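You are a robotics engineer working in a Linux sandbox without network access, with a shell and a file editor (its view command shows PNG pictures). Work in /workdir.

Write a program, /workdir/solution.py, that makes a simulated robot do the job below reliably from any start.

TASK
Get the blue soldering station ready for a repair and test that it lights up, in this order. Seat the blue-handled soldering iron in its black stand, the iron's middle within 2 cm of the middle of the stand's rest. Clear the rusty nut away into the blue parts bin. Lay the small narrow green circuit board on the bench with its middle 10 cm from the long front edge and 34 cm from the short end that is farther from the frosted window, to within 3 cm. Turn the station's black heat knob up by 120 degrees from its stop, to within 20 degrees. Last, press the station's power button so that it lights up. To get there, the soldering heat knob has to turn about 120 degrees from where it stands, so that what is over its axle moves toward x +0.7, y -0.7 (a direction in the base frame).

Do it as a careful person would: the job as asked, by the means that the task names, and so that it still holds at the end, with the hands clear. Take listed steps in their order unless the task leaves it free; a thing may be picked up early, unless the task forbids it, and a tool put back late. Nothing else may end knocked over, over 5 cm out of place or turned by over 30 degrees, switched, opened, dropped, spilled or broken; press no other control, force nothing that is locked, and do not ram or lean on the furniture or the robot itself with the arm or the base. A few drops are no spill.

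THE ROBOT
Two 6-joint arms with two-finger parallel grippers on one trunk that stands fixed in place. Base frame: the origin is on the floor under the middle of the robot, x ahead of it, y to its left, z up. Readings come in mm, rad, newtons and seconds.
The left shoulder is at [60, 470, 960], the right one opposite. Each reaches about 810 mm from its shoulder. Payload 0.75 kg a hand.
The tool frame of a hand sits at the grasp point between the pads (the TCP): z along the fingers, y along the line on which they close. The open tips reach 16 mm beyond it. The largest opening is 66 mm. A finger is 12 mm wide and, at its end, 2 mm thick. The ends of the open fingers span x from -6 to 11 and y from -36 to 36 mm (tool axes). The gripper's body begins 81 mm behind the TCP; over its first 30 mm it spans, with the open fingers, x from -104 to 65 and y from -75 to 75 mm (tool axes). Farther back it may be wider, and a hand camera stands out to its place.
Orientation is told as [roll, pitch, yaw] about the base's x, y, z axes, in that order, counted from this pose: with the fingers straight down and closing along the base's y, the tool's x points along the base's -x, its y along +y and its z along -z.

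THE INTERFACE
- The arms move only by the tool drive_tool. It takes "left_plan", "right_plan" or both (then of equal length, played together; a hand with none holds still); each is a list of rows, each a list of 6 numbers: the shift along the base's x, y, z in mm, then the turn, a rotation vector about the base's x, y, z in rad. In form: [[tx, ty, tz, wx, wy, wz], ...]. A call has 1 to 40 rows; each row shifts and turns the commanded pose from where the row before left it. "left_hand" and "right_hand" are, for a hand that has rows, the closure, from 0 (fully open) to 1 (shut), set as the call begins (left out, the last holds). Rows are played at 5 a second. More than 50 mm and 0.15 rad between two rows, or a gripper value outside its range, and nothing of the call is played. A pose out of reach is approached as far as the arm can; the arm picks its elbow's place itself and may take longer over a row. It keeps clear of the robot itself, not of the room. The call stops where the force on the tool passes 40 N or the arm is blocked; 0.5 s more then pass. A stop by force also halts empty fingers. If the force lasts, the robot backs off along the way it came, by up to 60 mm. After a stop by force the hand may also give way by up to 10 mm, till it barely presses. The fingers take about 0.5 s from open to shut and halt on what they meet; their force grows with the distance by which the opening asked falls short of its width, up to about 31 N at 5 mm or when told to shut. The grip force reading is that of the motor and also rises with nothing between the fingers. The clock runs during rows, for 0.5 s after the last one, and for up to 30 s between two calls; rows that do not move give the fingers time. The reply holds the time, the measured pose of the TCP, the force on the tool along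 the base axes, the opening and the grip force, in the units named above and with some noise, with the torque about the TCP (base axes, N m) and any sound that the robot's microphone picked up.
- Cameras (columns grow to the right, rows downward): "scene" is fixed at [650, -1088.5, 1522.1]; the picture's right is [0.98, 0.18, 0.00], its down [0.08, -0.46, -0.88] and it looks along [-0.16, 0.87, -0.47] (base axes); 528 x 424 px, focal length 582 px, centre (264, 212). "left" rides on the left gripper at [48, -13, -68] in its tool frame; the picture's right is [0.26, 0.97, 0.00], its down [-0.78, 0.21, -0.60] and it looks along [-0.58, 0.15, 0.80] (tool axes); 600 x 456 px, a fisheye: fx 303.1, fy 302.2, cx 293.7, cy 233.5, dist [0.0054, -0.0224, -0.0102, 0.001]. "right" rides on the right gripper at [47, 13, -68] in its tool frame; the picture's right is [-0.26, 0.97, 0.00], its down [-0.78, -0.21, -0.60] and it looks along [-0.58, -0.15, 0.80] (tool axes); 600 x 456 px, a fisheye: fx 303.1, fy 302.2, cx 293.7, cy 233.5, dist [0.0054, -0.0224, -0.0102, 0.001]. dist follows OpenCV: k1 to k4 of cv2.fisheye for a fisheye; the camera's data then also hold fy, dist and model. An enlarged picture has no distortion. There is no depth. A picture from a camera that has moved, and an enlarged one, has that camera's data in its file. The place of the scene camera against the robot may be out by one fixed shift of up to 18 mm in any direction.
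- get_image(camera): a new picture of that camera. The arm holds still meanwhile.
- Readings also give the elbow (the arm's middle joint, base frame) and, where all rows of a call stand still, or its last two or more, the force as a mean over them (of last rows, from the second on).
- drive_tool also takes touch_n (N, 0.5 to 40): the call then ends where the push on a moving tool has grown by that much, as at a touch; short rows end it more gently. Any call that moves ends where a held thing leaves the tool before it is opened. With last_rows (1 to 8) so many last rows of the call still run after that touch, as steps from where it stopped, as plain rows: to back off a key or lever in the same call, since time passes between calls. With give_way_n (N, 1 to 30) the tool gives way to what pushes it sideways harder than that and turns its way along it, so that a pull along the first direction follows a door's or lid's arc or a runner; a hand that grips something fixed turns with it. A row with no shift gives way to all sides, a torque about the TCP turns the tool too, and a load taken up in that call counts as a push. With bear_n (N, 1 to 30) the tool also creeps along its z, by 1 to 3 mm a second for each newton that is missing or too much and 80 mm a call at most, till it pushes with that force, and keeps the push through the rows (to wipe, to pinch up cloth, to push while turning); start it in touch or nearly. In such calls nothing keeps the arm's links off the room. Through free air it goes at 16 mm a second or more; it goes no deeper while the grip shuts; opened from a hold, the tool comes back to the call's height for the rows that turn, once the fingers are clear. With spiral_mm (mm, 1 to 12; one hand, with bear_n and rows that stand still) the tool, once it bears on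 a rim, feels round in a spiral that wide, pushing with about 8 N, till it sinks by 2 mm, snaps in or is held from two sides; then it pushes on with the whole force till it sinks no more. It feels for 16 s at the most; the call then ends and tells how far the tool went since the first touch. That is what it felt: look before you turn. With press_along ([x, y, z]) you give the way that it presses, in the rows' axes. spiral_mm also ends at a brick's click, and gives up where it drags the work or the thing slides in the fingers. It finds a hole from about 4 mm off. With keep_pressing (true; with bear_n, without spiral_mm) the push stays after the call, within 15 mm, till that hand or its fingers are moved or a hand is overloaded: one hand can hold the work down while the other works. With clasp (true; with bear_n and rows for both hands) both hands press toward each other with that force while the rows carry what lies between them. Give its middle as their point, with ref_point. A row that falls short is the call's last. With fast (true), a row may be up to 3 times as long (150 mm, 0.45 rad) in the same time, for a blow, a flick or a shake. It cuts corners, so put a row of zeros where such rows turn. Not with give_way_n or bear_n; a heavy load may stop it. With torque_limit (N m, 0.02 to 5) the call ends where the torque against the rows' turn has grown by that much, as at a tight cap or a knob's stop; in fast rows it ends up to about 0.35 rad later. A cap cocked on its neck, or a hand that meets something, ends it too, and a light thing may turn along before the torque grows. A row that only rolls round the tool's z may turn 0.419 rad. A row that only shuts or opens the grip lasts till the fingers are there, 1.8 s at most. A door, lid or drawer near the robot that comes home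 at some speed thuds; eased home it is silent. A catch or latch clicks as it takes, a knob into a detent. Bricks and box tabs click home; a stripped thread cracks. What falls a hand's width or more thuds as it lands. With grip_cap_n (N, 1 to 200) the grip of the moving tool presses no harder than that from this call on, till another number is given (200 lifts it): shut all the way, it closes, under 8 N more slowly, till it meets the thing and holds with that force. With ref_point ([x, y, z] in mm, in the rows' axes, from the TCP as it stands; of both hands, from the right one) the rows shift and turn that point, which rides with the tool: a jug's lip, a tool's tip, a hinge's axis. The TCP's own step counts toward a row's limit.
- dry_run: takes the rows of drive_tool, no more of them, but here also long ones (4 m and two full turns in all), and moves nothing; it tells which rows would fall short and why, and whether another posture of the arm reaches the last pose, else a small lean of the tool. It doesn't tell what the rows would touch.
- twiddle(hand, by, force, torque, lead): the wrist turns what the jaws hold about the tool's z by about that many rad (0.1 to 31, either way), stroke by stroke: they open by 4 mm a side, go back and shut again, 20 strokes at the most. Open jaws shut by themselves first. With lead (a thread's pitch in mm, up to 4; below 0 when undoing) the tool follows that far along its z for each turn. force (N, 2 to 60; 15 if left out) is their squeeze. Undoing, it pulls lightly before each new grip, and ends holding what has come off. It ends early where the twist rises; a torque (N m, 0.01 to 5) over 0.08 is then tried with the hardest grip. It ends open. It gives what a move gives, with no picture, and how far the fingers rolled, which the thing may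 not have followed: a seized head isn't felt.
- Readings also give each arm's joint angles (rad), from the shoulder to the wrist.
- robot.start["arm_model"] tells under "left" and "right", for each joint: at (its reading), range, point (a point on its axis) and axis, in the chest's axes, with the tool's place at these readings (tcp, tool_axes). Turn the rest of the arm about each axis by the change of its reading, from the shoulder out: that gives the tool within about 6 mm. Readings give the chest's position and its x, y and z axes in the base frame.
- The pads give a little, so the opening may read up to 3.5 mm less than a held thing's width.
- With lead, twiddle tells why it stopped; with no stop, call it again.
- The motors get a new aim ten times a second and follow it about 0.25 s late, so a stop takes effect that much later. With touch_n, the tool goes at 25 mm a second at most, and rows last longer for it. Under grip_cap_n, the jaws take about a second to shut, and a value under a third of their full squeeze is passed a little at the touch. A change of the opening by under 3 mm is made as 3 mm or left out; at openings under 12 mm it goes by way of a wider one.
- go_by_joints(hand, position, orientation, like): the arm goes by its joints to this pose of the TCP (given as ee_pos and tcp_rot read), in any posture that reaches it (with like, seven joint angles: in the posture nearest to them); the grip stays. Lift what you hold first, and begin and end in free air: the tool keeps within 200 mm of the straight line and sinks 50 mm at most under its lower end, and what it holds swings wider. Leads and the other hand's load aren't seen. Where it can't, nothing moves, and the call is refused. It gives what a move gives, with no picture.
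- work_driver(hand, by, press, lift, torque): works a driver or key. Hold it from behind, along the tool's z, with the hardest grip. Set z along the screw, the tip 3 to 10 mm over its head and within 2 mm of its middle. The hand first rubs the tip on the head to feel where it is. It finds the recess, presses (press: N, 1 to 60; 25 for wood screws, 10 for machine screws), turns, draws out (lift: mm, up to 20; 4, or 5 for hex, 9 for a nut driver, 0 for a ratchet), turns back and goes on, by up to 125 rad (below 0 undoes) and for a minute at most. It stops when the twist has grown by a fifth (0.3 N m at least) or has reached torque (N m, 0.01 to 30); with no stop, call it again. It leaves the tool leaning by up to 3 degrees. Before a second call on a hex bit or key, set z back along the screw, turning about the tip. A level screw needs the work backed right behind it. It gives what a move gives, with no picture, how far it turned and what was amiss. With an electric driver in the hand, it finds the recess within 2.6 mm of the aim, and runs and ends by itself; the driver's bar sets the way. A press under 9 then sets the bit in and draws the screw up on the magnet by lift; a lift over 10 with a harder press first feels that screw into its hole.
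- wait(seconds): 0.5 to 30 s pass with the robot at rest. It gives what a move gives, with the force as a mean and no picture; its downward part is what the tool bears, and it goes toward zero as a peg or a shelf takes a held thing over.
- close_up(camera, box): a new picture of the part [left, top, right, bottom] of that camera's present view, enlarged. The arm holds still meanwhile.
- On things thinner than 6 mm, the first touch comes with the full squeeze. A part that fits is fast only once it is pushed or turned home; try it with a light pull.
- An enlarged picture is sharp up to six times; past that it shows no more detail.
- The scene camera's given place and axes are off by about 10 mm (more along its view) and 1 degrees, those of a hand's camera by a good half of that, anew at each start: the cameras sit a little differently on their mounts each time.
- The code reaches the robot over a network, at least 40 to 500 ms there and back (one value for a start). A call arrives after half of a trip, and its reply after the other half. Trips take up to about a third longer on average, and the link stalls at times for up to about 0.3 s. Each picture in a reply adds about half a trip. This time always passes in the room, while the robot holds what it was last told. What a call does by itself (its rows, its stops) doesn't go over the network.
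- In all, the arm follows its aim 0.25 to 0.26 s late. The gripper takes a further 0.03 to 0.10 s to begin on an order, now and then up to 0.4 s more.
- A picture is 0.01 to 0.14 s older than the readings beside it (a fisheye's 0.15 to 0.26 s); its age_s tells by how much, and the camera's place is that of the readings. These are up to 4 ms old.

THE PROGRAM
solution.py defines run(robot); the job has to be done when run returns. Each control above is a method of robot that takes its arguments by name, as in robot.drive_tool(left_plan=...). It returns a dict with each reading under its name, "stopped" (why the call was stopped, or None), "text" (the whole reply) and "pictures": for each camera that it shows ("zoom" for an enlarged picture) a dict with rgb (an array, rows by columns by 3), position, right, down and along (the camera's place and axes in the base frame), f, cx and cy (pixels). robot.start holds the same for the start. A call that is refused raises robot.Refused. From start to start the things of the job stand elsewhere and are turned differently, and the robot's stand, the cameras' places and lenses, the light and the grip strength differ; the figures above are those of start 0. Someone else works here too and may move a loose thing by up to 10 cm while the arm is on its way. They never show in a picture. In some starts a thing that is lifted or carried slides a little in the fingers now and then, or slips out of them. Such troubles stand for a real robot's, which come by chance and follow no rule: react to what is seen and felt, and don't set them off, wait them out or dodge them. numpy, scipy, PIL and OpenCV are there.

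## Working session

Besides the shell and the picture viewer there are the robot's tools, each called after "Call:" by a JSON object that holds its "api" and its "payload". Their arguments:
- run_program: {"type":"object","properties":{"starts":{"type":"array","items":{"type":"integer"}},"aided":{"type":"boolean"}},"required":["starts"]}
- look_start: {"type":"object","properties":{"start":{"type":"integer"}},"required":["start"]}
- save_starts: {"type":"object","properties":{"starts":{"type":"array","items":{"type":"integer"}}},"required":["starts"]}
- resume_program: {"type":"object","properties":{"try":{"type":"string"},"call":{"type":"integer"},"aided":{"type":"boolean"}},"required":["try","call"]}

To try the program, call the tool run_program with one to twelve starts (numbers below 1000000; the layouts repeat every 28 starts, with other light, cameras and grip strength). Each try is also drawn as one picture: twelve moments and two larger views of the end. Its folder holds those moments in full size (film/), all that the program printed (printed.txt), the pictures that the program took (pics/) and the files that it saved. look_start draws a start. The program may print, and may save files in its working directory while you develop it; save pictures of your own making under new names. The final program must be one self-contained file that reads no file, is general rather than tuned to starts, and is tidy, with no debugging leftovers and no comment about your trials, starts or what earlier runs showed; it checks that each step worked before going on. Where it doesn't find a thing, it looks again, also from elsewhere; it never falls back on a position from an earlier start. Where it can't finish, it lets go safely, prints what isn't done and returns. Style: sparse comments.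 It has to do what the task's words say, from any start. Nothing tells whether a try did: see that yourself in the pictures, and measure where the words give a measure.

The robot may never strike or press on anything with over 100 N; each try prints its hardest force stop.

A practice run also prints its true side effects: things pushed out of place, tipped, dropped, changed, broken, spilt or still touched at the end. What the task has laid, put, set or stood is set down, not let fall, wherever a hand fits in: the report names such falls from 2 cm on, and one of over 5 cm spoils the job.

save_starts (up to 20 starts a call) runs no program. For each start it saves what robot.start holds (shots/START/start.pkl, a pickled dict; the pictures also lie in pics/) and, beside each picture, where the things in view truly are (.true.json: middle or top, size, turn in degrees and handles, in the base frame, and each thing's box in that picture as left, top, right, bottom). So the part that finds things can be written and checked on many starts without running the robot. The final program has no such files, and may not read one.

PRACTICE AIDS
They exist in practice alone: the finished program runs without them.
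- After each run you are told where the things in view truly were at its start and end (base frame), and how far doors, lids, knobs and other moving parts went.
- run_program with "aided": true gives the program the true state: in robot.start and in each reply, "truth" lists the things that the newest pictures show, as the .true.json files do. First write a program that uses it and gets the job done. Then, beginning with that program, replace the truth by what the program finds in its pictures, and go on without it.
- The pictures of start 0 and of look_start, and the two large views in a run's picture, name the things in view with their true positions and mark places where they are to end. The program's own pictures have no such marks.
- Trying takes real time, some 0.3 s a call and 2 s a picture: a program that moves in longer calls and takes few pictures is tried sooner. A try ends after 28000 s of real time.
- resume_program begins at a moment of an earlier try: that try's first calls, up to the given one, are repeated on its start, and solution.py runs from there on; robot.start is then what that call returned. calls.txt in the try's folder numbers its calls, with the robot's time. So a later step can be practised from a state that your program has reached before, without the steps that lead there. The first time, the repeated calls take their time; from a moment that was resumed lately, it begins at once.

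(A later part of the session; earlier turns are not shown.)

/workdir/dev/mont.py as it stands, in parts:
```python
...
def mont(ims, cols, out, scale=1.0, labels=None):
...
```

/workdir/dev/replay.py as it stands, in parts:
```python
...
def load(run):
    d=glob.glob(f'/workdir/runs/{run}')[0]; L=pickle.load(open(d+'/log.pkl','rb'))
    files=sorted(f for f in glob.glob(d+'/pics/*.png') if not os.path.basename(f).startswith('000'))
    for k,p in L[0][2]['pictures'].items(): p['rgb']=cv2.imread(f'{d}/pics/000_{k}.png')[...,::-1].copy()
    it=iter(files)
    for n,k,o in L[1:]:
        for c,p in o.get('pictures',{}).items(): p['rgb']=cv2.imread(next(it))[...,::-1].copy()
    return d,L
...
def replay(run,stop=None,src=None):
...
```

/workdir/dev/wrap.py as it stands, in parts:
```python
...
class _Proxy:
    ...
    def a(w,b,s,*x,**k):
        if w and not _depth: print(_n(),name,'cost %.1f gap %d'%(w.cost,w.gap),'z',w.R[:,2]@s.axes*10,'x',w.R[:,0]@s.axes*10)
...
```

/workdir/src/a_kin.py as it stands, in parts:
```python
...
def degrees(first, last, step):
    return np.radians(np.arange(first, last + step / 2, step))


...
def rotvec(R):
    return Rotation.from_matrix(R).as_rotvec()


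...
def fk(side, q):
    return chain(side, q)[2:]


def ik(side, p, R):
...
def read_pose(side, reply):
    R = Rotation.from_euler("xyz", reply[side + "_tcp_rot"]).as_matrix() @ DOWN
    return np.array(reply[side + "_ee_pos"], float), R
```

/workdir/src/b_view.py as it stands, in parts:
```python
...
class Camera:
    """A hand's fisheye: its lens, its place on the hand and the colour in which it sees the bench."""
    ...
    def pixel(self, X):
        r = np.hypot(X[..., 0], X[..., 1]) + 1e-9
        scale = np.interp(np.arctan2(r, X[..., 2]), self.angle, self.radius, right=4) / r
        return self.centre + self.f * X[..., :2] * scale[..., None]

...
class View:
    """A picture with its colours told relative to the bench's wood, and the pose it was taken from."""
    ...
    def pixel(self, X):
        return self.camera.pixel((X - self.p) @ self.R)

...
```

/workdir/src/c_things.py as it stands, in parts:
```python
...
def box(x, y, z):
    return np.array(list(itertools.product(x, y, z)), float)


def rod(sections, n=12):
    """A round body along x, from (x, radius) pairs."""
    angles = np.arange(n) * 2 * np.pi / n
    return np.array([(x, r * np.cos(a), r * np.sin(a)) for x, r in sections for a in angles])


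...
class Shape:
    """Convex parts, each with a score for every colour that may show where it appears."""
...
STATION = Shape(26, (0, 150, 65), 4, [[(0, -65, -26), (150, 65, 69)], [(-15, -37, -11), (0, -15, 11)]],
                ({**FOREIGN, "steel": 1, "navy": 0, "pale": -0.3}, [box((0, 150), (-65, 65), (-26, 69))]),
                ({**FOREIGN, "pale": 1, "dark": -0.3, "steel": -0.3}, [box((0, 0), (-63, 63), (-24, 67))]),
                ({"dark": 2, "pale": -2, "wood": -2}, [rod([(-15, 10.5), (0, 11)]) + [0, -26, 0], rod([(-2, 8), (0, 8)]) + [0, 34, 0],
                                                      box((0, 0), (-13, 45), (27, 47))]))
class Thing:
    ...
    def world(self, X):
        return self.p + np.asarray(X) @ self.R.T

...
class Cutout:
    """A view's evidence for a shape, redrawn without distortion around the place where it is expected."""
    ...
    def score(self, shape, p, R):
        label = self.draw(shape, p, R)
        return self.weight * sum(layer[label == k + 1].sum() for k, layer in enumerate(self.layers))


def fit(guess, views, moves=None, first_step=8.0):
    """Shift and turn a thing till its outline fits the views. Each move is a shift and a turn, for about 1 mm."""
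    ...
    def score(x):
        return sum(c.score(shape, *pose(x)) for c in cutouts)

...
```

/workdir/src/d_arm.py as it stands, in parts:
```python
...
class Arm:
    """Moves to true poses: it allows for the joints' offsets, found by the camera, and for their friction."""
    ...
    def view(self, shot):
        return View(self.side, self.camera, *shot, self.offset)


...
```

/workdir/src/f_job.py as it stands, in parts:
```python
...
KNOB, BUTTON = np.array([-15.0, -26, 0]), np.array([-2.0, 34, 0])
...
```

View /workdir/dev/a.png

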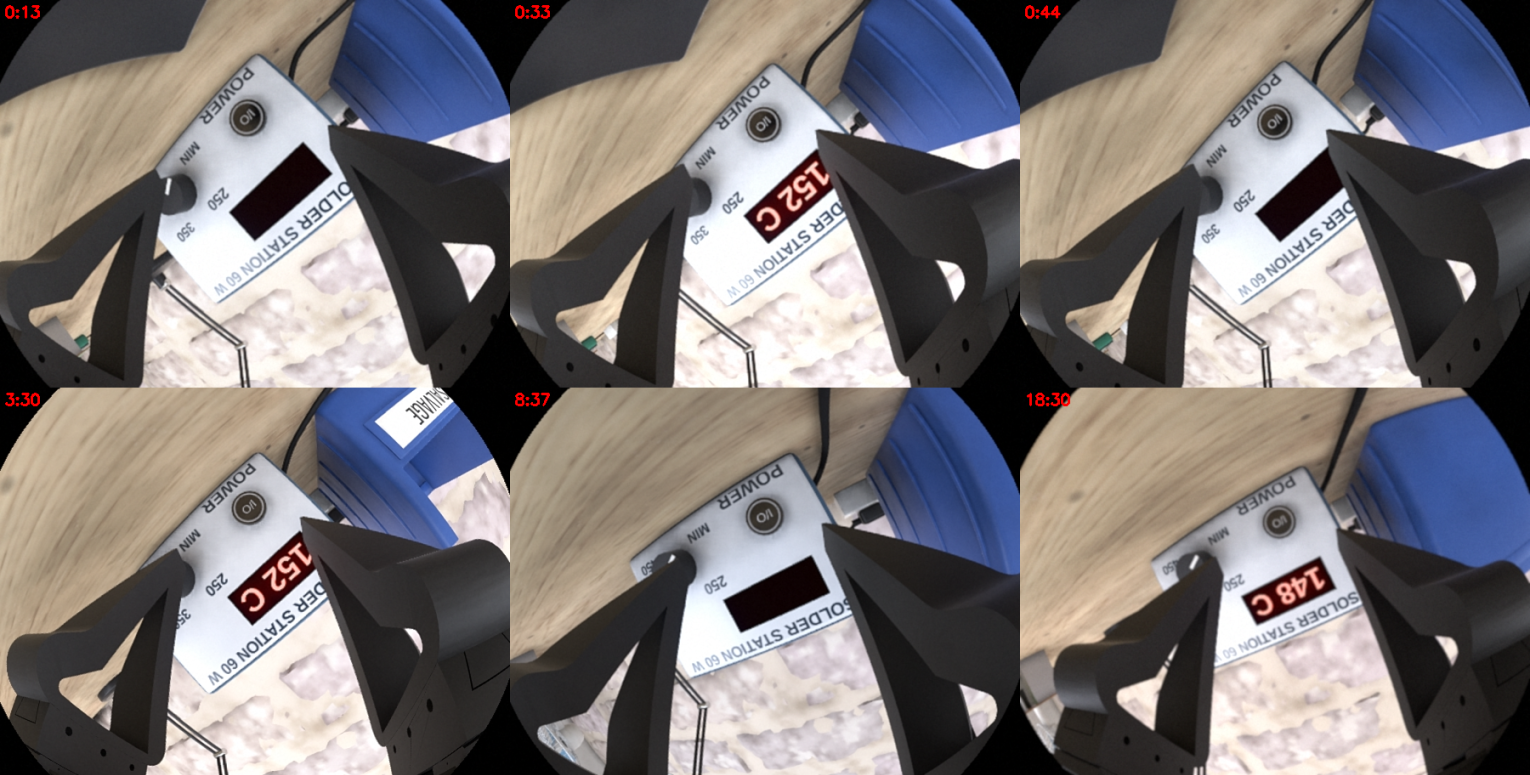

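View /workdir/dev/b1.png

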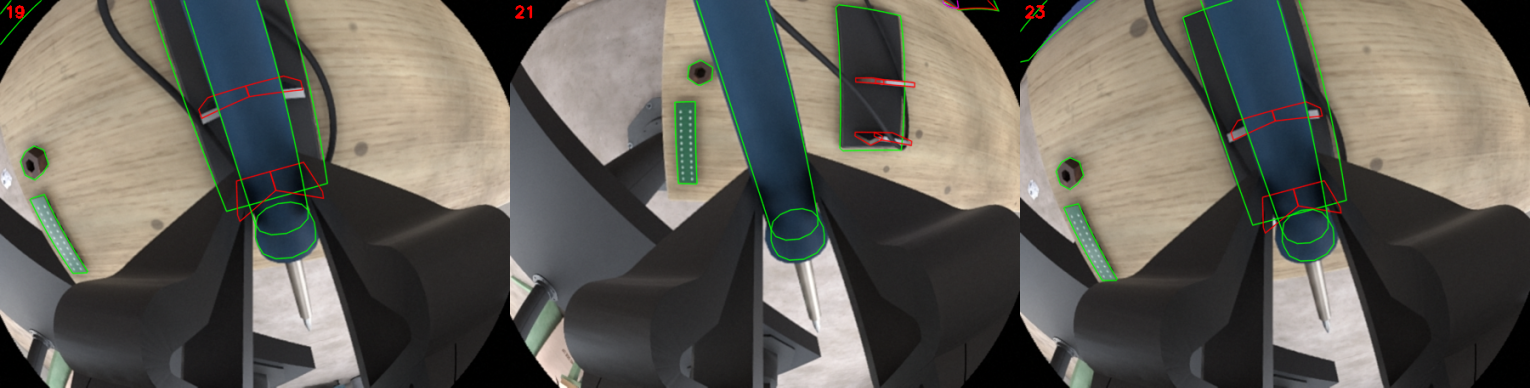

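```bash
cd /workdir
cat > dev/lag3.py <<'E'
import pickle,numpy as np
np.set_printoptions(precision=2,suppress=True,linewidth=200)
D=pickle.load(open('/workdir/dev/lag2.pkl','rb')); K=[r for r in D if r['known']==0]
for j in range(6):
    A=np.array([[r['tau'][j],r['lever'],1] for r in K]); y=np.array([r['lag'][j] for r in K])
    c=np.linalg.lstsq(A,y,rcond=None)[0]; e=y-A@c; print(j,c,'rms',e.std(),'raw',y.std(),'p95',np.percentile(abs(e),95))
    for lo,hi in((0,.5),(.5,.7),(.7,1),(1,3)):
        m=np.array([lo<r['q'][2]<=hi for r in K])
        if j in(1,2) and m.sum()>3: print('    q2',lo,hi,m.sum(),'mean %.1f rms %.1f'%(e[m].mean(),e[m].std()))
    if j==1: c1=c
    if j==2: c2=c
for r in D:
    if r['known'] and ('016_start8' in r['run'] or '014_start0' in r['run']):
        print(r['run'][-10:],r['i'],'STOP' if r['stop'] else '    ','q2 %.2f'%r['q'][2],'lag',r['lag'],'tau',r['tau'],'pred %.1f %.1f'%(c1@[r['tau'][1],r['lever'],1],c2@[r['tau'][2],r['lever'],1]))
E
python3 dev/lag3.py
```

```text
0 [ 0.61 -0.49  1.55] rms 3.4731037390421777 raw 3.5341535454945503 p95 6.04762307298131
1 [ 2.45  0.72 16.45] rms 18.22302050845064 raw 19.319544943203795 p95 32.81296387725148
    q2 0 0.5 9 mean 0.5 rms 24.3
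    q2 0.5 0.7 59 mean -9.4 rms 16.6
    q2 0.7 1 258 mean -1.0 rms 20.2
    q2 1 3 314 mean 2.6 rms 15.8
2 [ 1.34 -0.4   7.09] rms 8.375565118376711 raw 10.05578592857442 p95 14.663322512450387
    q2 0 0.5 9 mean -9.3 rms 31.1
    q2 0.5 0.7 59 mean 0.1 rms 11.1
    q2 0.7 1 258 mean 1.1 rms 8.1
    q2 1 3 314 mean -0.7 rms 5.9
3 [ 4.13 -1.61  5.17] rms 5.728642280751667 raw 5.906329393665682 p95 12.078218119624868
4 [-0.07  1.97 -6.52] rms 6.044426156445871 raw 6.18972591455168 p95 11.096885555441425
5 [38.1   0.32 -0.95] rms 6.079422439416906 raw 6.432634251194834 p95 12.78200243238969
014_start0 116 STOP q2 0.62 lag [0. 0. 0. 0. 0. 0.] tau [-0.35 -1.41  0.53  0.02  1.09  0.06] pred 16.8 5.7
014_start0 117 STOP q2 0.66 lag [0. 0. 0. 0. 0. 0.] tau [ 0.19 -0.71 -5.5  -0.02 -5.   -0.05] pred 18.5 -2.4
014_start0 118 STOP q2 0.66 lag [0. 0. 0. 0. 0. 0.] tau [ 0.59  0.21 -4.29 -0.03 -4.16 -0.11] pred 20.7 -0.7
014_start0 119      q2 0.69 lag [ -2.32  19.45 -15.79  -3.6   15.24   3.79] tau [-0.66 -1.32 -4.85 -0.06 -3.98  0.07] pred 17.0 -1.5
014_start0 120      q2 0.72 lag [ 0.09 21.02 -7.74 -9.13  9.79  8.23] tau [ 0.05 -0.83 -4.85 -0.09 -4.12 -0.05] pred 18.2 -1.5
014_start0 121      q2 0.72 lag [-0.26 21.41 -7.22  3.6   7.45 -3.78] tau [ 0.23 -0.77 -4.96 -0.05 -4.18 -0.05] pred 18.3 -1.6
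014_start0 122      q2 0.78 lag [ -1.76  40.99 -42.06   4.27  20.48  -9.75] tau [-0.43 -0.05 -5.39 -0.03 -5.03  0.02] pred 20.0 -2.1
014_start0 123      q2 0.82 lag [  3.74 -21.49 -19.44  -0.37  16.91  -1.52] tau [-0.26 -4.14 -3.42  0.02 -1.34  0.07] pred 9.9 0.5
014_start0 125      q2 0.79 lag [ -0.8   48.8  -70.59  11.31  36.33  -0.41] tau [ 0.17 -0.11 -4.1  -0.01 -4.56  0.01] pred 19.2 -0.0
016_start8 18 STOP q2 0.66 lag [0. 0. 0. 0. 0. 0.] tau [-0.85  0.36  0.33 -0.    0.12  0.1 ] pred 21.3 5.4
016_start8 19      q2 0.64 lag [-2.38  6.65  6.55  0.24  1.6  -2.34] tau [ 0.31  2.82  4.02 -0.03  2.44  0.07] pred 27.3 10.3
016_start8 20      q2 0.65 lag [-2.98  2.54 -2.01 -5.34  0.29  0.94] tau [-0.98 -0.54 -0.62  0.02 -0.57  0.09] pred 19.1 4.1
016_start8 22      q2 0.61 lag [ -3.12 -15.06   7.75  -7.7    0.97   7.88] tau [0.86 1.16 4.32 0.04 3.24 0.06] pred 23.2 10.7
016_start8 24      q2 0.59 lag [ -1.77 -23.3   19.84  -2.55  -7.51   3.47] tau [ 0.98 -0.94  2.29  0.11  2.22  0.05] pred 18.1 8.0
016_start8 26 STOP q2 0.56 lag [0. 0. 0. 0. 0. 0.] tau [1.61 0.43 3.92 0.17 3.47 0.1 ] pred 21.5 10.1
016_start8 27      q2 0.55 lag [ -2.25 -19.01  14.53   0.48  -3.38   1.79] tau [ 2.25 -0.06  3.64  0.07  3.57 -0.07] pred 20.3 9.8
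016_start8 28      q2 0.54 lag [ -5.47 -36.12  23.66  10.6   -9.49  -7.85] tau [ 0.75 -3.36 -0.16  0.01  1.23 -0.1 ] pred 12.2 4.7
016_start8 29      q2 0.54 lag [ -6.18 -53.15  22.88  10.28 -22.19 -10.64] tau [-0.58 -7.74 -3.53  0.2  -0.75  0.09] pred 1.5 0.2
016_start8 30      q2 0.54 lag [ -7.15 -67.84  30.91   4.28 -27.37  -1.69] tau [ 0.1  -8.74 -2.85  0.07  0.45 -0.08] pred -1.0 1.1
016_start8 32      q2 0.83 lag [ 0.13 11.54  3.13  4.74  0.26 -0.  ] tau [-1.78  0.6  -4.15 -0.02 -2.94 -0.03] pred 21.8 -0.6
016_start8 34      q2 0.84 lag [16.98  4.3   3.78 15.75 -4.67 -9.42] tau [ 2.18 -1.87 -2.33  0.32 -0.86  0.03] pred 15.7 1.8
016_start8 35      q2 1.04 lag [ 2.91 22.76 -0.17 -4.51  4.23  6.26] tau [-1.72  3.07 -2.54  0.04 -1.96  0.05] pred 27.6 1.7
016_start8 36      q2 1.01 lag [  2.79  30.94  -2.26 -11.09   5.46  10.91] tau [ 0.14  6.41  4.07 -0.09  1.2   0.08] pred 35.8 10.5
016_start8 38      q2 1.03 lag [ -0.19 -22.54   2.45  21.82   0.65 -13.6 ] tau [ 0.59 -3.27 -1.86  0.15 -0.2  -0.08] pred 12.1 2.6
016_start8 40      q2 1.04 lag [ -1.09 -22.17   5.07  18.19   3.24 -11.45] tau [ 0.14 -2.34 -1.18  0.15 -0.25 -0.  ] pred 14.4 3.5
016_start8 41      q2 0.86 lag [ -1.67 -27.55  22.97   6.7   -6.86  -6.33] tau [ 2.76 -2.85  1.48  0.15  1.68  0.06] pred 13.3 7.0
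016_start8 42      q2 0.67 lag [ -3.03 -26.33  24.02  16.51  -8.59 -15.61] tau [ 2.98 -1.53  2.33  0.19  2.41  0.07] pred 16.6 8.0
016_start8 44      q2 0.89 lag [ 0.72 26.25  1.14  4.25 -0.24 -4.6 ] tau [-2.94  5.15 -0.68 -0.23 -1.65 -0.07] pred 32.9 4.1
016_start8 46      q2 0.90 lag [ -1.45  22.19   6.65  14.66  -2.32 -15.5 ] tau [-2.98  5.88  0.16 -0.11 -1.26  0.09] pred 34.7 5.2
016_start8 47      q2 1.09 lag [  0.73  25.28  -3.43  19.52   7.46 -19.87] tau [-2.07  5.34 -0.61 -0.15 -1.25 -0.09] pred 33.2 4.3
```

```bash
cd /workdir; cat > dev/lag4.py <<'E'
import sys,glob,pickle; sys.path.insert(0,'/workdir/dev')
exec(''.join(open(f).read() for f in sorted(glob.glob('/workdir/src/*.py'))))
np.set_printoptions(precision=0,suppress=True,linewidth=200)
class A: pass
def slack(side,q): a=A(); a.side=side; return Arm.slack(a,q)
for run in sorted(glob.glob('/workdir/runs/01[0-6]_*')):
    L=pickle.load(open(run+'/log.pkl','rb')); cur={}
    for i,(name,k,o) in enumerate(L):
        if name!='drive_tool' or 'refused' in o: continue
        side='left' if 'left_plan' in k else 'right'
        q=ik(side,*read_pose(side,o))
        if o['stopped']:
            if side in cur and len(cur[side]['out'])>3: print(*cur[side]['out'][:1],'n',len(cur[side]['out'])-1,'median resid',np.median(cur[side]['out'][1:],0))
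            cur[side]=dict(cmd=fk(side,q-slack(side,q).mean(0)),q=q,out=[f"{run[-11:]} {i} q2 {q[2]:.2f} F {np.round(o[side+'_force'])} {o['stopped'][30:60]}"]); continue
        if side not in cur: continue
        c=cur[side]; p,R=c['cmd']
        for r in k[side+'_plan']: p=p+r[:3]; R=Rotation.from_rotvec(r[3:]).as_matrix()@R
        c['cmd']=p,R; a=ik(side,p,R); d=q-c['q']; c['q']=q
        if a is None or len(c['out'])>25 or min(abs(d[1:3]))<0.01: continue
        s=slack(side,q); exp=np.where(d>0,s[0],s[1])
        c['out'].append((fk(side,q)[0]-fk(side,a+exp)[0]))
    for c in cur.values():
        if len(c['out'])>3: print(c['out'][0],'n',len(c['out'])-1,'median resid',np.median(c['out'][1:],0))
E
python3 dev/lag4.py
```

```text
/010_start0 23 q2 0.61 F [7. 5. 2.]  the force on the tool passed  n 3 median resid [ 1.  1. -6.]
013_start11 33 q2 0.58 F [-18. -18. -12.]  the force on the tool passed  n 6 median resid [-2.  2. -9.]
013_start11 49 q2 0.59 F [5. 7. 3.]  the force on the tool passed  n 4 median resid [-0. -0. -5.]
/016_start8 26 q2 0.56 F [ 1. -0.  0.] : the force on the tool passed n 8 median resid [ 0. -0. -6.]
```

```bash
cd /workdir; cat dev/replay.py; cat dev/mont.py
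```

```text
"""Offline replay of a run with the sources given (default: the run's own solution.py). Keeps a snapshot per picture."""
import sys,glob,pickle,re,os,copy,time; sys.path.insert(0,'/workdir/dev')
import numpy as np, cv2, mont
class End(Exception): pass
def load(run):
    d=glob.glob(f'/workdir/runs/{run}')[0]; L=pickle.load(open(d+'/log.pkl','rb'))
    files=sorted(f for f in glob.glob(d+'/pics/*.png') if not os.path.basename(f).startswith('000'))
    for k,p in L[0][2]['pictures'].items(): p['rgb']=cv2.imread(f'{d}/pics/000_{k}.png')[...,::-1].copy()
    it=iter(files)
    for n,k,o in L[1:]:
        for c,p in o.get('pictures',{}).items(): p['rgb']=cv2.imread(next(it))[...,::-1].copy()
    return d,L
class Fake:
    class Refused(Exception): pass
    def __init__(s,L,stop=None): s.L=L; s.i=0; s.start=L[0][2]; s.stop=min(stop or len(L),len(L)); s.before=lambda i:None
    def __getattr__(s,name):
        def call(**k):
            s.before(s.i); s.i+=1
            if s.i>=s.stop or s.L[s.i][0]!=name: raise End(s.i)
            if 'refused' in s.L[s.i][2]: raise s.Refused(s.L[s.i][2]['refused'])
            return s.L[s.i][2]
        return call
def replay(run,stop=None,src=None):
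    d,L=load(run); code=open(d+'/solution.py').read().split('# ===== practice')[0] if src is None else ''.join(open(f).read() for f in sorted(glob.glob('/workdir/src/*.py')))
    full=open(d+'/solution.py').read()
    if '\ndef _run(' in full: code+='\n_say=lambda *a:0\ndef run('+full.split('\ndef _run(')[1]
    N={}; exec(code,N); exec('def overlay'+open('/workdir/dev/prep.py').read().split('def overlay')[1],N)
    R=Fake(L,stop); jobs=[]; snaps={}; init=N['Job'].__init__
    def i2(s,r): init(s,r); jobs.append(s)
    N['Job'].__init__=i2
    vinit=N['View'].__init__; views={}
    def v2(s,*a,**k):
        vinit(s,*a,**k)
        for i in range(R.i,0,-1):
            if any(p['rgb'] is s.image for p in L[i][2].get('pictures',{}).values()): views[i]=s; break
    N['View'].__init__=v2
    def before(i):
        j=jobs[0]; th=dict(j.things)
        for a in (j.left,j.right):
            if a.load is not None: p,Rr=a.pose; th[a.load.shape]=N['Thing'](a.load.shape,p+Rr@a.load.p,Rr@a.load.R)
        snaps[i]=(th,None if j.lead is None else np.array(j.lead.data),{a.side:(a.q.copy(),a.gap) for a in (j.left,j.right)})
    R.before=before
    try: N['run'](R)
    except End: pass
    except N['Trouble'] as e: print('Trouble',e)
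    before(R.i)
    return N,jobs[0],views,snaps,L
if __name__=='__main__':
    # replay.py RUN [first last] : overlays
    a=[int(x) for x in sys.argv[2:]] or [12,999]
    N,job,views,snaps,L=replay(sys.argv[1],stop=None if a[-1]>900 else max(a)+2)
    keys=[k for k in sorted(views) if (a[0]<=k<=a[1] if len(a)==2 else k in a)][:12]; ims=[]
    for k in keys:
        th,lead,_=snaps[max(k,min(i for i in snaps if len(snaps[i][0])>1))]; im=N['overlay'](views[k],list(th.values()))
        if lead is not None and os.environ.get('LEAD'):
            for p in views[k].pixel(lead[::3]): cv2.circle(im,tuple(map(int,p)),1,(0,255,255),-1)
        ims.append(im)
    mont.mont(ims,min(3,len(ims)) if len(ims)<10 else 4,'/workdir/dev/a.png',float(os.environ.get('SC',0.85 if len(ims)<7 else 0.7)),keys)
import cv2, numpy as np, sys
def mont(ims, cols, out, scale=1.0, labels=None):
    ims=[cv2.imread(i) if isinstance(i,str) else i for i in ims]
    h=max(i.shape[0] for i in ims); w=max(i.shape[1] for i in ims)
    rows=(len(ims)+cols-1)//cols
    M=np.zeros((rows*h,cols*w,3),np.uint8)
    for k,i in enumerate(ims):
        i=i.copy()
        if labels: cv2.putText(i,str(labels[k]),(5,20),0,0.6,(0,0,255),2)
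        M[k//cols*h:k//cols*h+i.shape[0],k%cols*w:k%cols*w+i.shape[1]]=i
    if scale!=1: M=cv2.resize(M,None,fx=scale,fy=scale,interpolation=cv2.INTER_AREA if scale<1 else cv2.INTER_CUBIC)
    cv2.imwrite(out,M)
if __name__=='__main__':
    out=sys.argv[1]; cols=int(sys.argv[2]); sc=float(sys.argv[3]); fs=sys.argv[4:]
    mont(fs,cols,out,sc,[f.split('/')[-3][-10:]+'/'+f.split('/')[-1][:-4] if f.count('/')>1 else f for f in fs])
```

```bash
cd /workdir; cat > dev/pan.py <<'E'
import sys; sys.path.insert(0,'/workdir/dev')
from replay import *
out=[]
for run,calls in (('016_start0',(13,35)),('016_start3',(13,32)),('016_start8',(13,39)),('016_start18',(13,32)),('014_start0',(102,110,112))):
    N,job,views,snaps,L=replay(run,stop=max(calls)+2)
    for c in calls:
        v=views[c]; st=snaps[c][0][N['STATION']]
        out.append(dict(run=run,call=c,image=v.image,q=v.q,gap=v.gap,offset=v.offset,cam=dict(vars(v.camera)),p=st.p,R=st.R,truth=L[c][2].get('truth')))
pickle.dump(out,open('/workdir/dev/pan.pkl','wb'))
E
python3 dev/pan.py; cat > dev/pan2.py <<'E'
import sys,glob,pickle,time; sys.path.insert(0,'/workdir/dev')
import mont
exec(''.join(open(f).read() for f in sorted(glob.glob('/workdir/src/*.py'))))
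np.set_printoptions(precision=1,suppress=True,linewidth=200)
def views():
    for d in pickle.load(open('/workdir/dev/pan.pkl','rb')):
        cam=Camera.__new__(Camera); vars(cam).update(d['cam'])
        yield d,View('right',cam,d['image'],d['q'],d['gap'],d['offset']),Thing(STATION,d['p'],d['R'])
def rect(v,t,x=0):
    y,z=np.meshgrid(np.arange(80,-80,-.4),np.arange(80,-40,-.4))
    px=v.pixel(t.world(np.dstack([0*y+x,y,z]))).astype(np.float32)
    im=cv2.remap(v.image[...,::-1].copy(),px,None,cv2.INTER_LINEAR)
    P=lambda y,z:(int(round((80-y)/.4)),int(round((80-z)/.4)))
    cv2.rectangle(im,P(65,69),P(-65,-26),(0,255,0),1); cv2.rectangle(im,P(45,47),P(-13,27),(0,255,0),1); cv2.circle(im,P(34,0),20,(0,255,0),1); cv2.circle(im,P(-26,0),27,(0,255,0),1)
    return im
if __name__=='__main__':
    PANEL=Shape(26,(0,150,65),4,[[(0,-65,-26),(150,65,69)]],
        ({'pale':1,'wood':-1,'steel':-1,'navy':-1,'dark':-.3},[box((0,0),(-65,65),(-26,69))]),
        ({'dark':2,'brown':2,'pale':-2},[box((0,0),(-13,45),(27,47))]))
    oi=Cutout.__init__; Cutout.__init__=lambda s,v,sh,c:oi(s,v,sh,c,400)
    ims=[]
    for d,v,t in views():
        t0=time.time(); R=t.R
        f=fit(Thing(PANEL,t.p,R),[v],[[*R[:,k],0,0,0] for k in range(3)]+[[0,0,0,*R[:,k]/120] for k in range(3)],2.0)
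        print(d['run'],d['call'],'button shift',(f.world(BUTTON)-t.world(BUTTON))@R,'turn',np.degrees(rotvec(f.R@R.T))@R,'q %.2f t %.1f'%(f.quality,time.time()-t0))
        ims.append(rect(v,f))
    mont.mont(ims,4,'/workdir/dev/a.png',1.0)
E
python3 dev/pan2.py
```

```text
Traceback (most recent call last):
  File "/workdir/dev/pan.py", line 5, in <module>
    N,job,views,snaps,L=replay(run,stop=max(calls)+2)
                        ~~~~~~^^^^^^^^^^^^^^^^^^^^^^^
  File "/workdir/dev/replay.py", line 43, in replay
    try: N['run'](R)
         ~~~~~~~~^^^
  File "<string>", line 1496, in run
NameError: name '_n' is not defined
Traceback (most recent call last):
  File "/workdir/dev/pan2.py", line 22, in <module>
    for d,v,t in views():
                 ~~~~~^^
  File "/workdir/dev/pan2.py", line 6, in views
    for d in pickle.load(open('/workdir/dev/pan.pkl','rb')):
                         ~~~~^^^^^^^^^^^^^^^^^^^^^^^^^^^^^
FileNotFoundError: [Errno 2] No such file or directory: '/workdir/dev/pan.pkl'
```

View /workdir/dev/a.png

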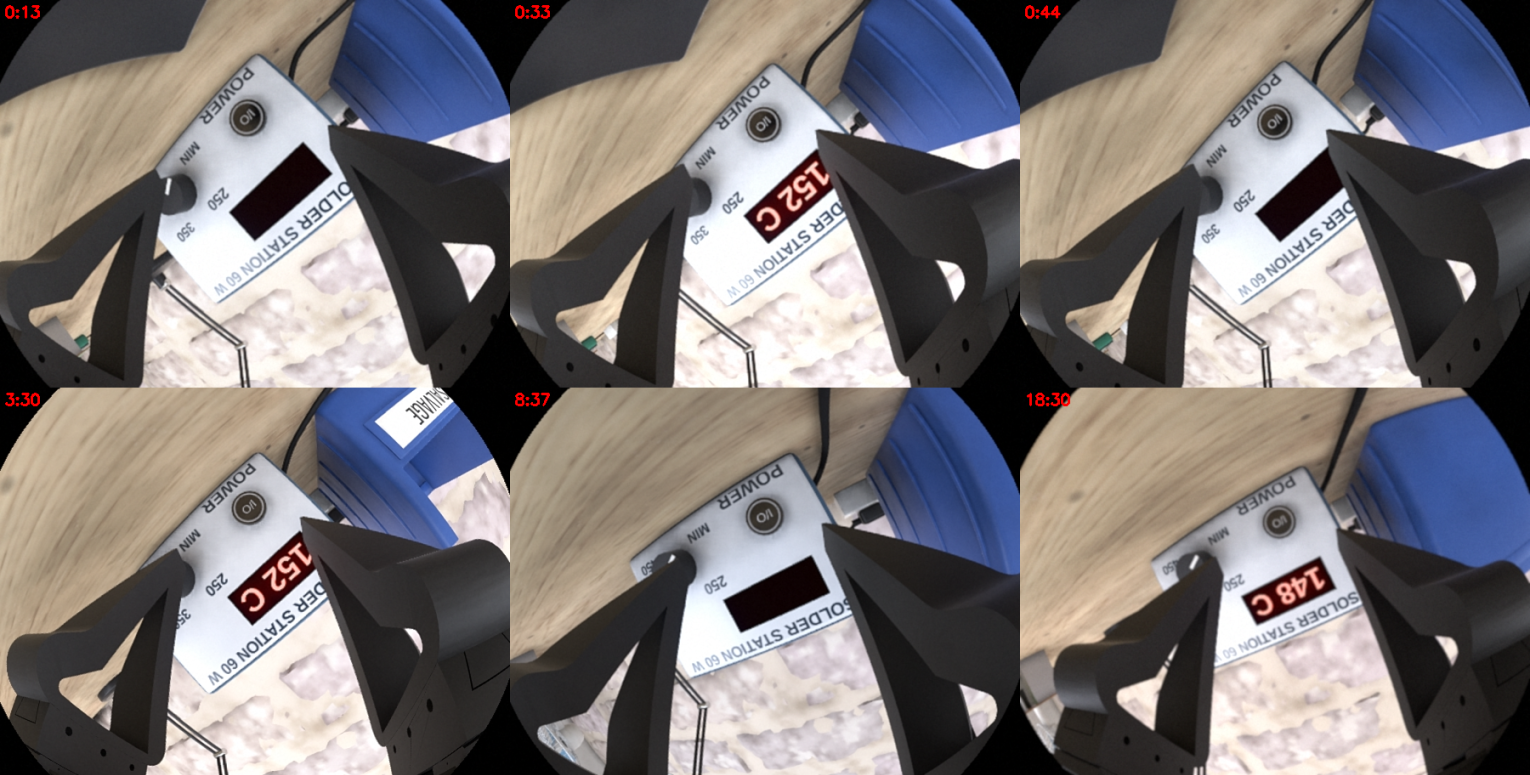

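```bash
cd /workdir; sed -i "s/code+='\\\\n_say=lambda \*a:0/code+='\\\\n_n=_say=lambda *a:0/" dev/replay.py; grep -n "_say=" dev/replay.py; python3 dev/pan.py && python3 dev/pan2.py
```

```text
26:    if '\ndef _run(' in full: code+='\n_n=_say=lambda *a:0\ndef run('+full.split('\ndef _run(')[1]
016_start0 13 button shift [-9.3  0.   2.6] turn [-2.1 -9.5 -4.3] q 0.93 t 0.1
016_start0 35 button shift [-9.9  0.8  2.1] turn [-1.  -6.   3.3] q 0.92 t 0.2
016_start3 13 button shift [-6.8 -1.   2.6] turn [-0.5 -5.5 -1.9] q 0.97 t 0.1
016_start3 32 button shift [-5.7  1.9  2.4] turn [0.5 1.4 2.9] q 0.90 t 0.1
016_start8 13 button shift [-2.4  0.9  1.9] turn [-1.9 -8.1 -7.6] q 0.93 t 0.2
016_start8 39 button shift [ 8.9 -2.   2.8] turn [-1.9 -2.1 -4.8] q 1.02 t 0.1
016_start18 13 button shift [-0.2  0.   1.5] turn [-0.7 -2.6 -2.1] q 0.99 t 0.1
016_start18 32 button shift [0.1 0.  1.9] turn [ 0.  -2.6 -0.2] q 0.92 t 0.1
014_start0 102 button shift [-45.  -13.3  18.4] turn [-21.  -1. -32.] q 0.74 t 0.3
014_start0 110 button shift [-31.2 -30.5   7.7] turn [-35.3  -8.8 -31.3] q 0.78 t 0.3
014_start0 112 button shift [-9.2  3.2  3.1] turn [ 0.5 -3.1  4.5] q 0.97 t 0.2
```

View /workdir/dev/a.png

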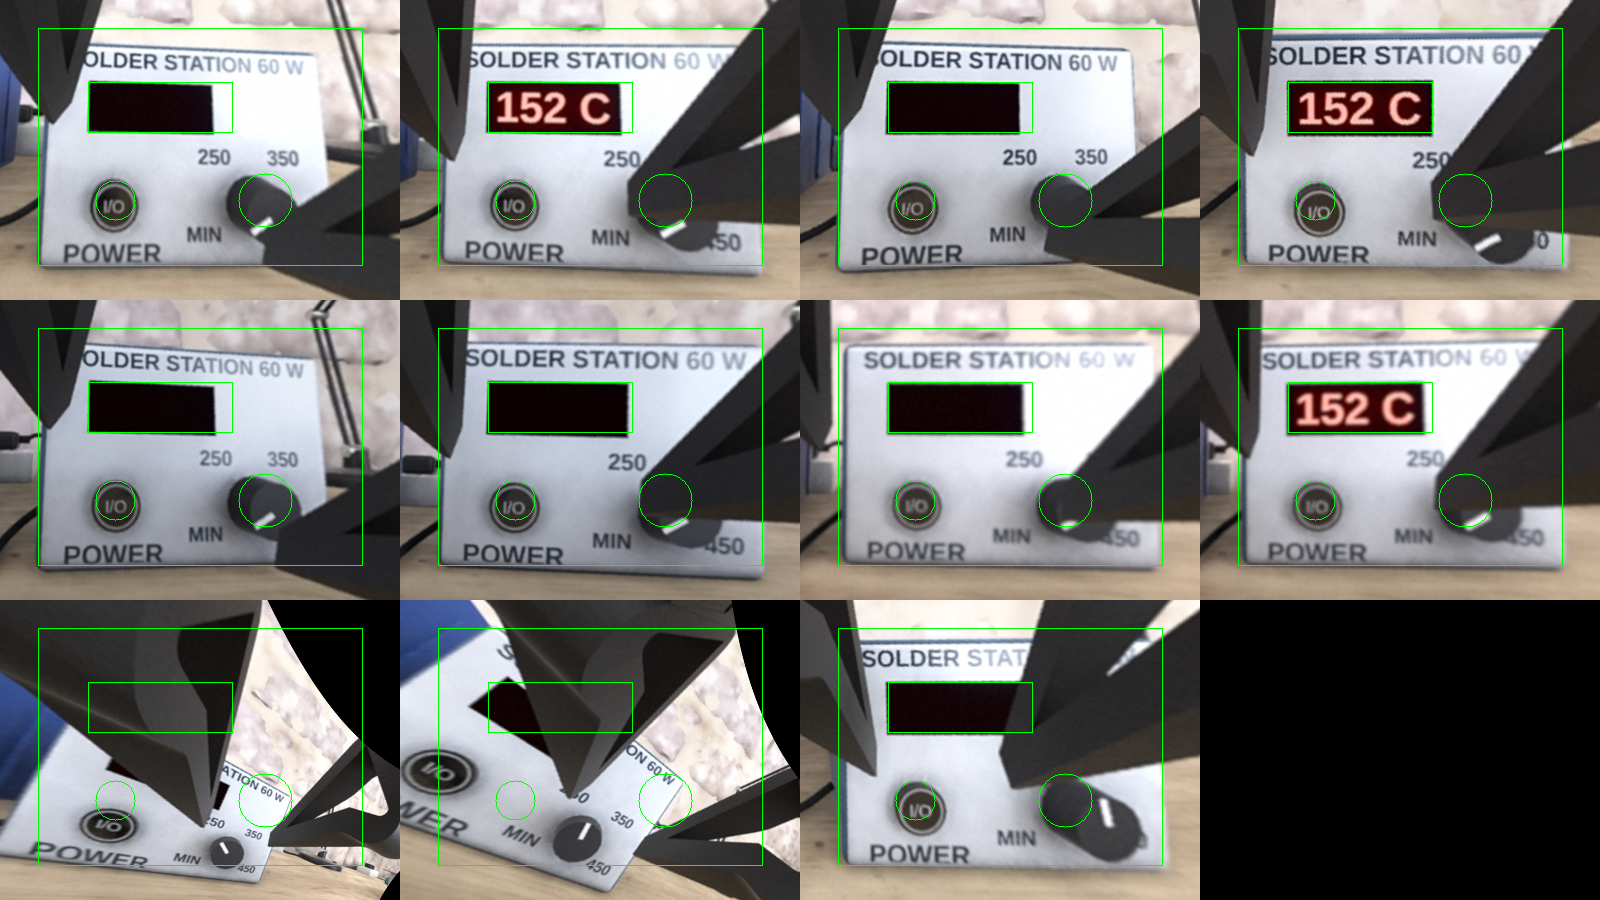

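```bash
cd /workdir; cat > dev/pan3.py <<'E'
exec(open('/workdir/dev/pan2.py').read().split("if __name__")[0])
oi=Cutout.__init__; Cutout.__init__=lambda s,v,sh,c:oi(s,v,sh,c,480)
def panel(g):
    y0,y1,z0,z1,rb,hb,rk,hk=g
    return Shape(26,(0,150,65),4,[[(0,-65,-26),(150,65,69)]],
        ({'dark':1,'brown':1,'glint':1,'pale':-1,'wood':-1},[box((0,0),(y0,y1),(z0,z1)),rod([(-hb,rb),(0,rb)],24)+[0,34,0],rod([(-hk,rk),(0,rk)],24)+[0,-26,0]]))
V=list(views()); g=np.array([-11,45,29,49,9,3,11,15.])
P=[t for _,_,t in V]
for it in range(4):
    sh=panel(g)
    P=[fit(Thing(sh,f.p,f.R),[v],[[*t.R[:,k],0,0,0] for k in range(3)]+[[0,0,0,*t.R[:,k]/100] for k in ((0,2) if it else ())],4.0 if it==0 else 1.0) for (d,v,t),f in zip(V,P)]
    C=[Cutout(v,sh,f.p) for (d,v,t),f in zip(V,P)]
    sc=lambda g:sum(c.score(panel(g),f.p,f.R) for c,f in zip(C,P))
    for k in list(range(7))*2:
        g=max([g+np.eye(8)[k]*s for s in (0,-.3,.3,-1,1)],key=sc)
    print(g,sc(g))
ims=[]
for (d,v,t),f in zip(V,P):
    R=t.R; print(d['run'],d['call'],'button shift',(f.world(BUTTON)-t.world(BUTTON))@R,'knob shift',(f.world(KNOB)-t.world(KNOB))@R,'turn',np.degrees(rotvec(f.R@R.T))@R,'q %.2f'%f.quality)
    ims.append(rect(v,f))
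mont.mont(ims,4,'/workdir/dev/a.png',1.0)
E
python3 dev/pan3.py
```

```text
[-10.3  44.7  29.   49.6   8.    3.3  10.7  15. ] 21732.886358803727
[-10.3  44.7  29.   49.6   8.    3.   10.7  15. ] 22063.34811821363
[-10.3  44.7  29.   49.6   8.3   2.   10.4  15. ] 22110.432335040066
[-10.3  44.7  29.   49.6   8.3   2.   10.4  15. ] 22134.94523887969
016_start0 13 button shift [-5.2  1.   0.5] knob shift [-4.   0.7  0.5] turn [0.  0.  1.1] q 0.92
016_start0 35 button shift [-5.5  2.   0.5] knob shift [-5.5  2.   0.5] turn [0. 0. 0.] q 0.72
016_start3 13 button shift [-4.9  0.9  0.5] knob shift [-2.4  0.4  0.5] turn [0.  0.  2.3] q 0.92
016_start3 32 button shift [-7.2  2.   0.7] knob shift [-6.   1.7  0.4] turn [ 0.3 -0.   1.1] q 0.74
016_start8 13 button shift [-1.3  1.4  0.7] knob shift [0.2 1.1 0.4] turn [0.3 0.  1.4] q 0.86
016_start8 39 button shift [ 9.3 -0.1  0.8] knob shift [1.  2.3 0.3] turn [ 0.6  0.  -8. ] q 0.87
016_start18 13 button shift [ 3.9  0.1 -0.3] knob shift [-0.3  1.1 -0.6] turn [ 0.3  0.  -4. ] q 0.84
016_start18 32 button shift [ 5.9 -0.9 -0.2] knob shift [1.7 0.1 0.1] turn [-0.3  0.  -4. ] q 0.61
014_start0 102 button shift [-3.5 -1.6  0.2] knob shift [-0.8 -2.1  0.8] turn [-0.6  0.   2.6] q 0.86
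014_start0 110 button shift [-4.2 -0.6  0.5] knob shift [-1.2 -1.2  0.5] turn [-0.  -0.   2.9] q 0.90
014_start0 112 button shift [-6.5  2.4  0.2] knob shift [-3.8  1.9 -0.1] turn [ 0.3 -0.   2.6] q 0.93
```

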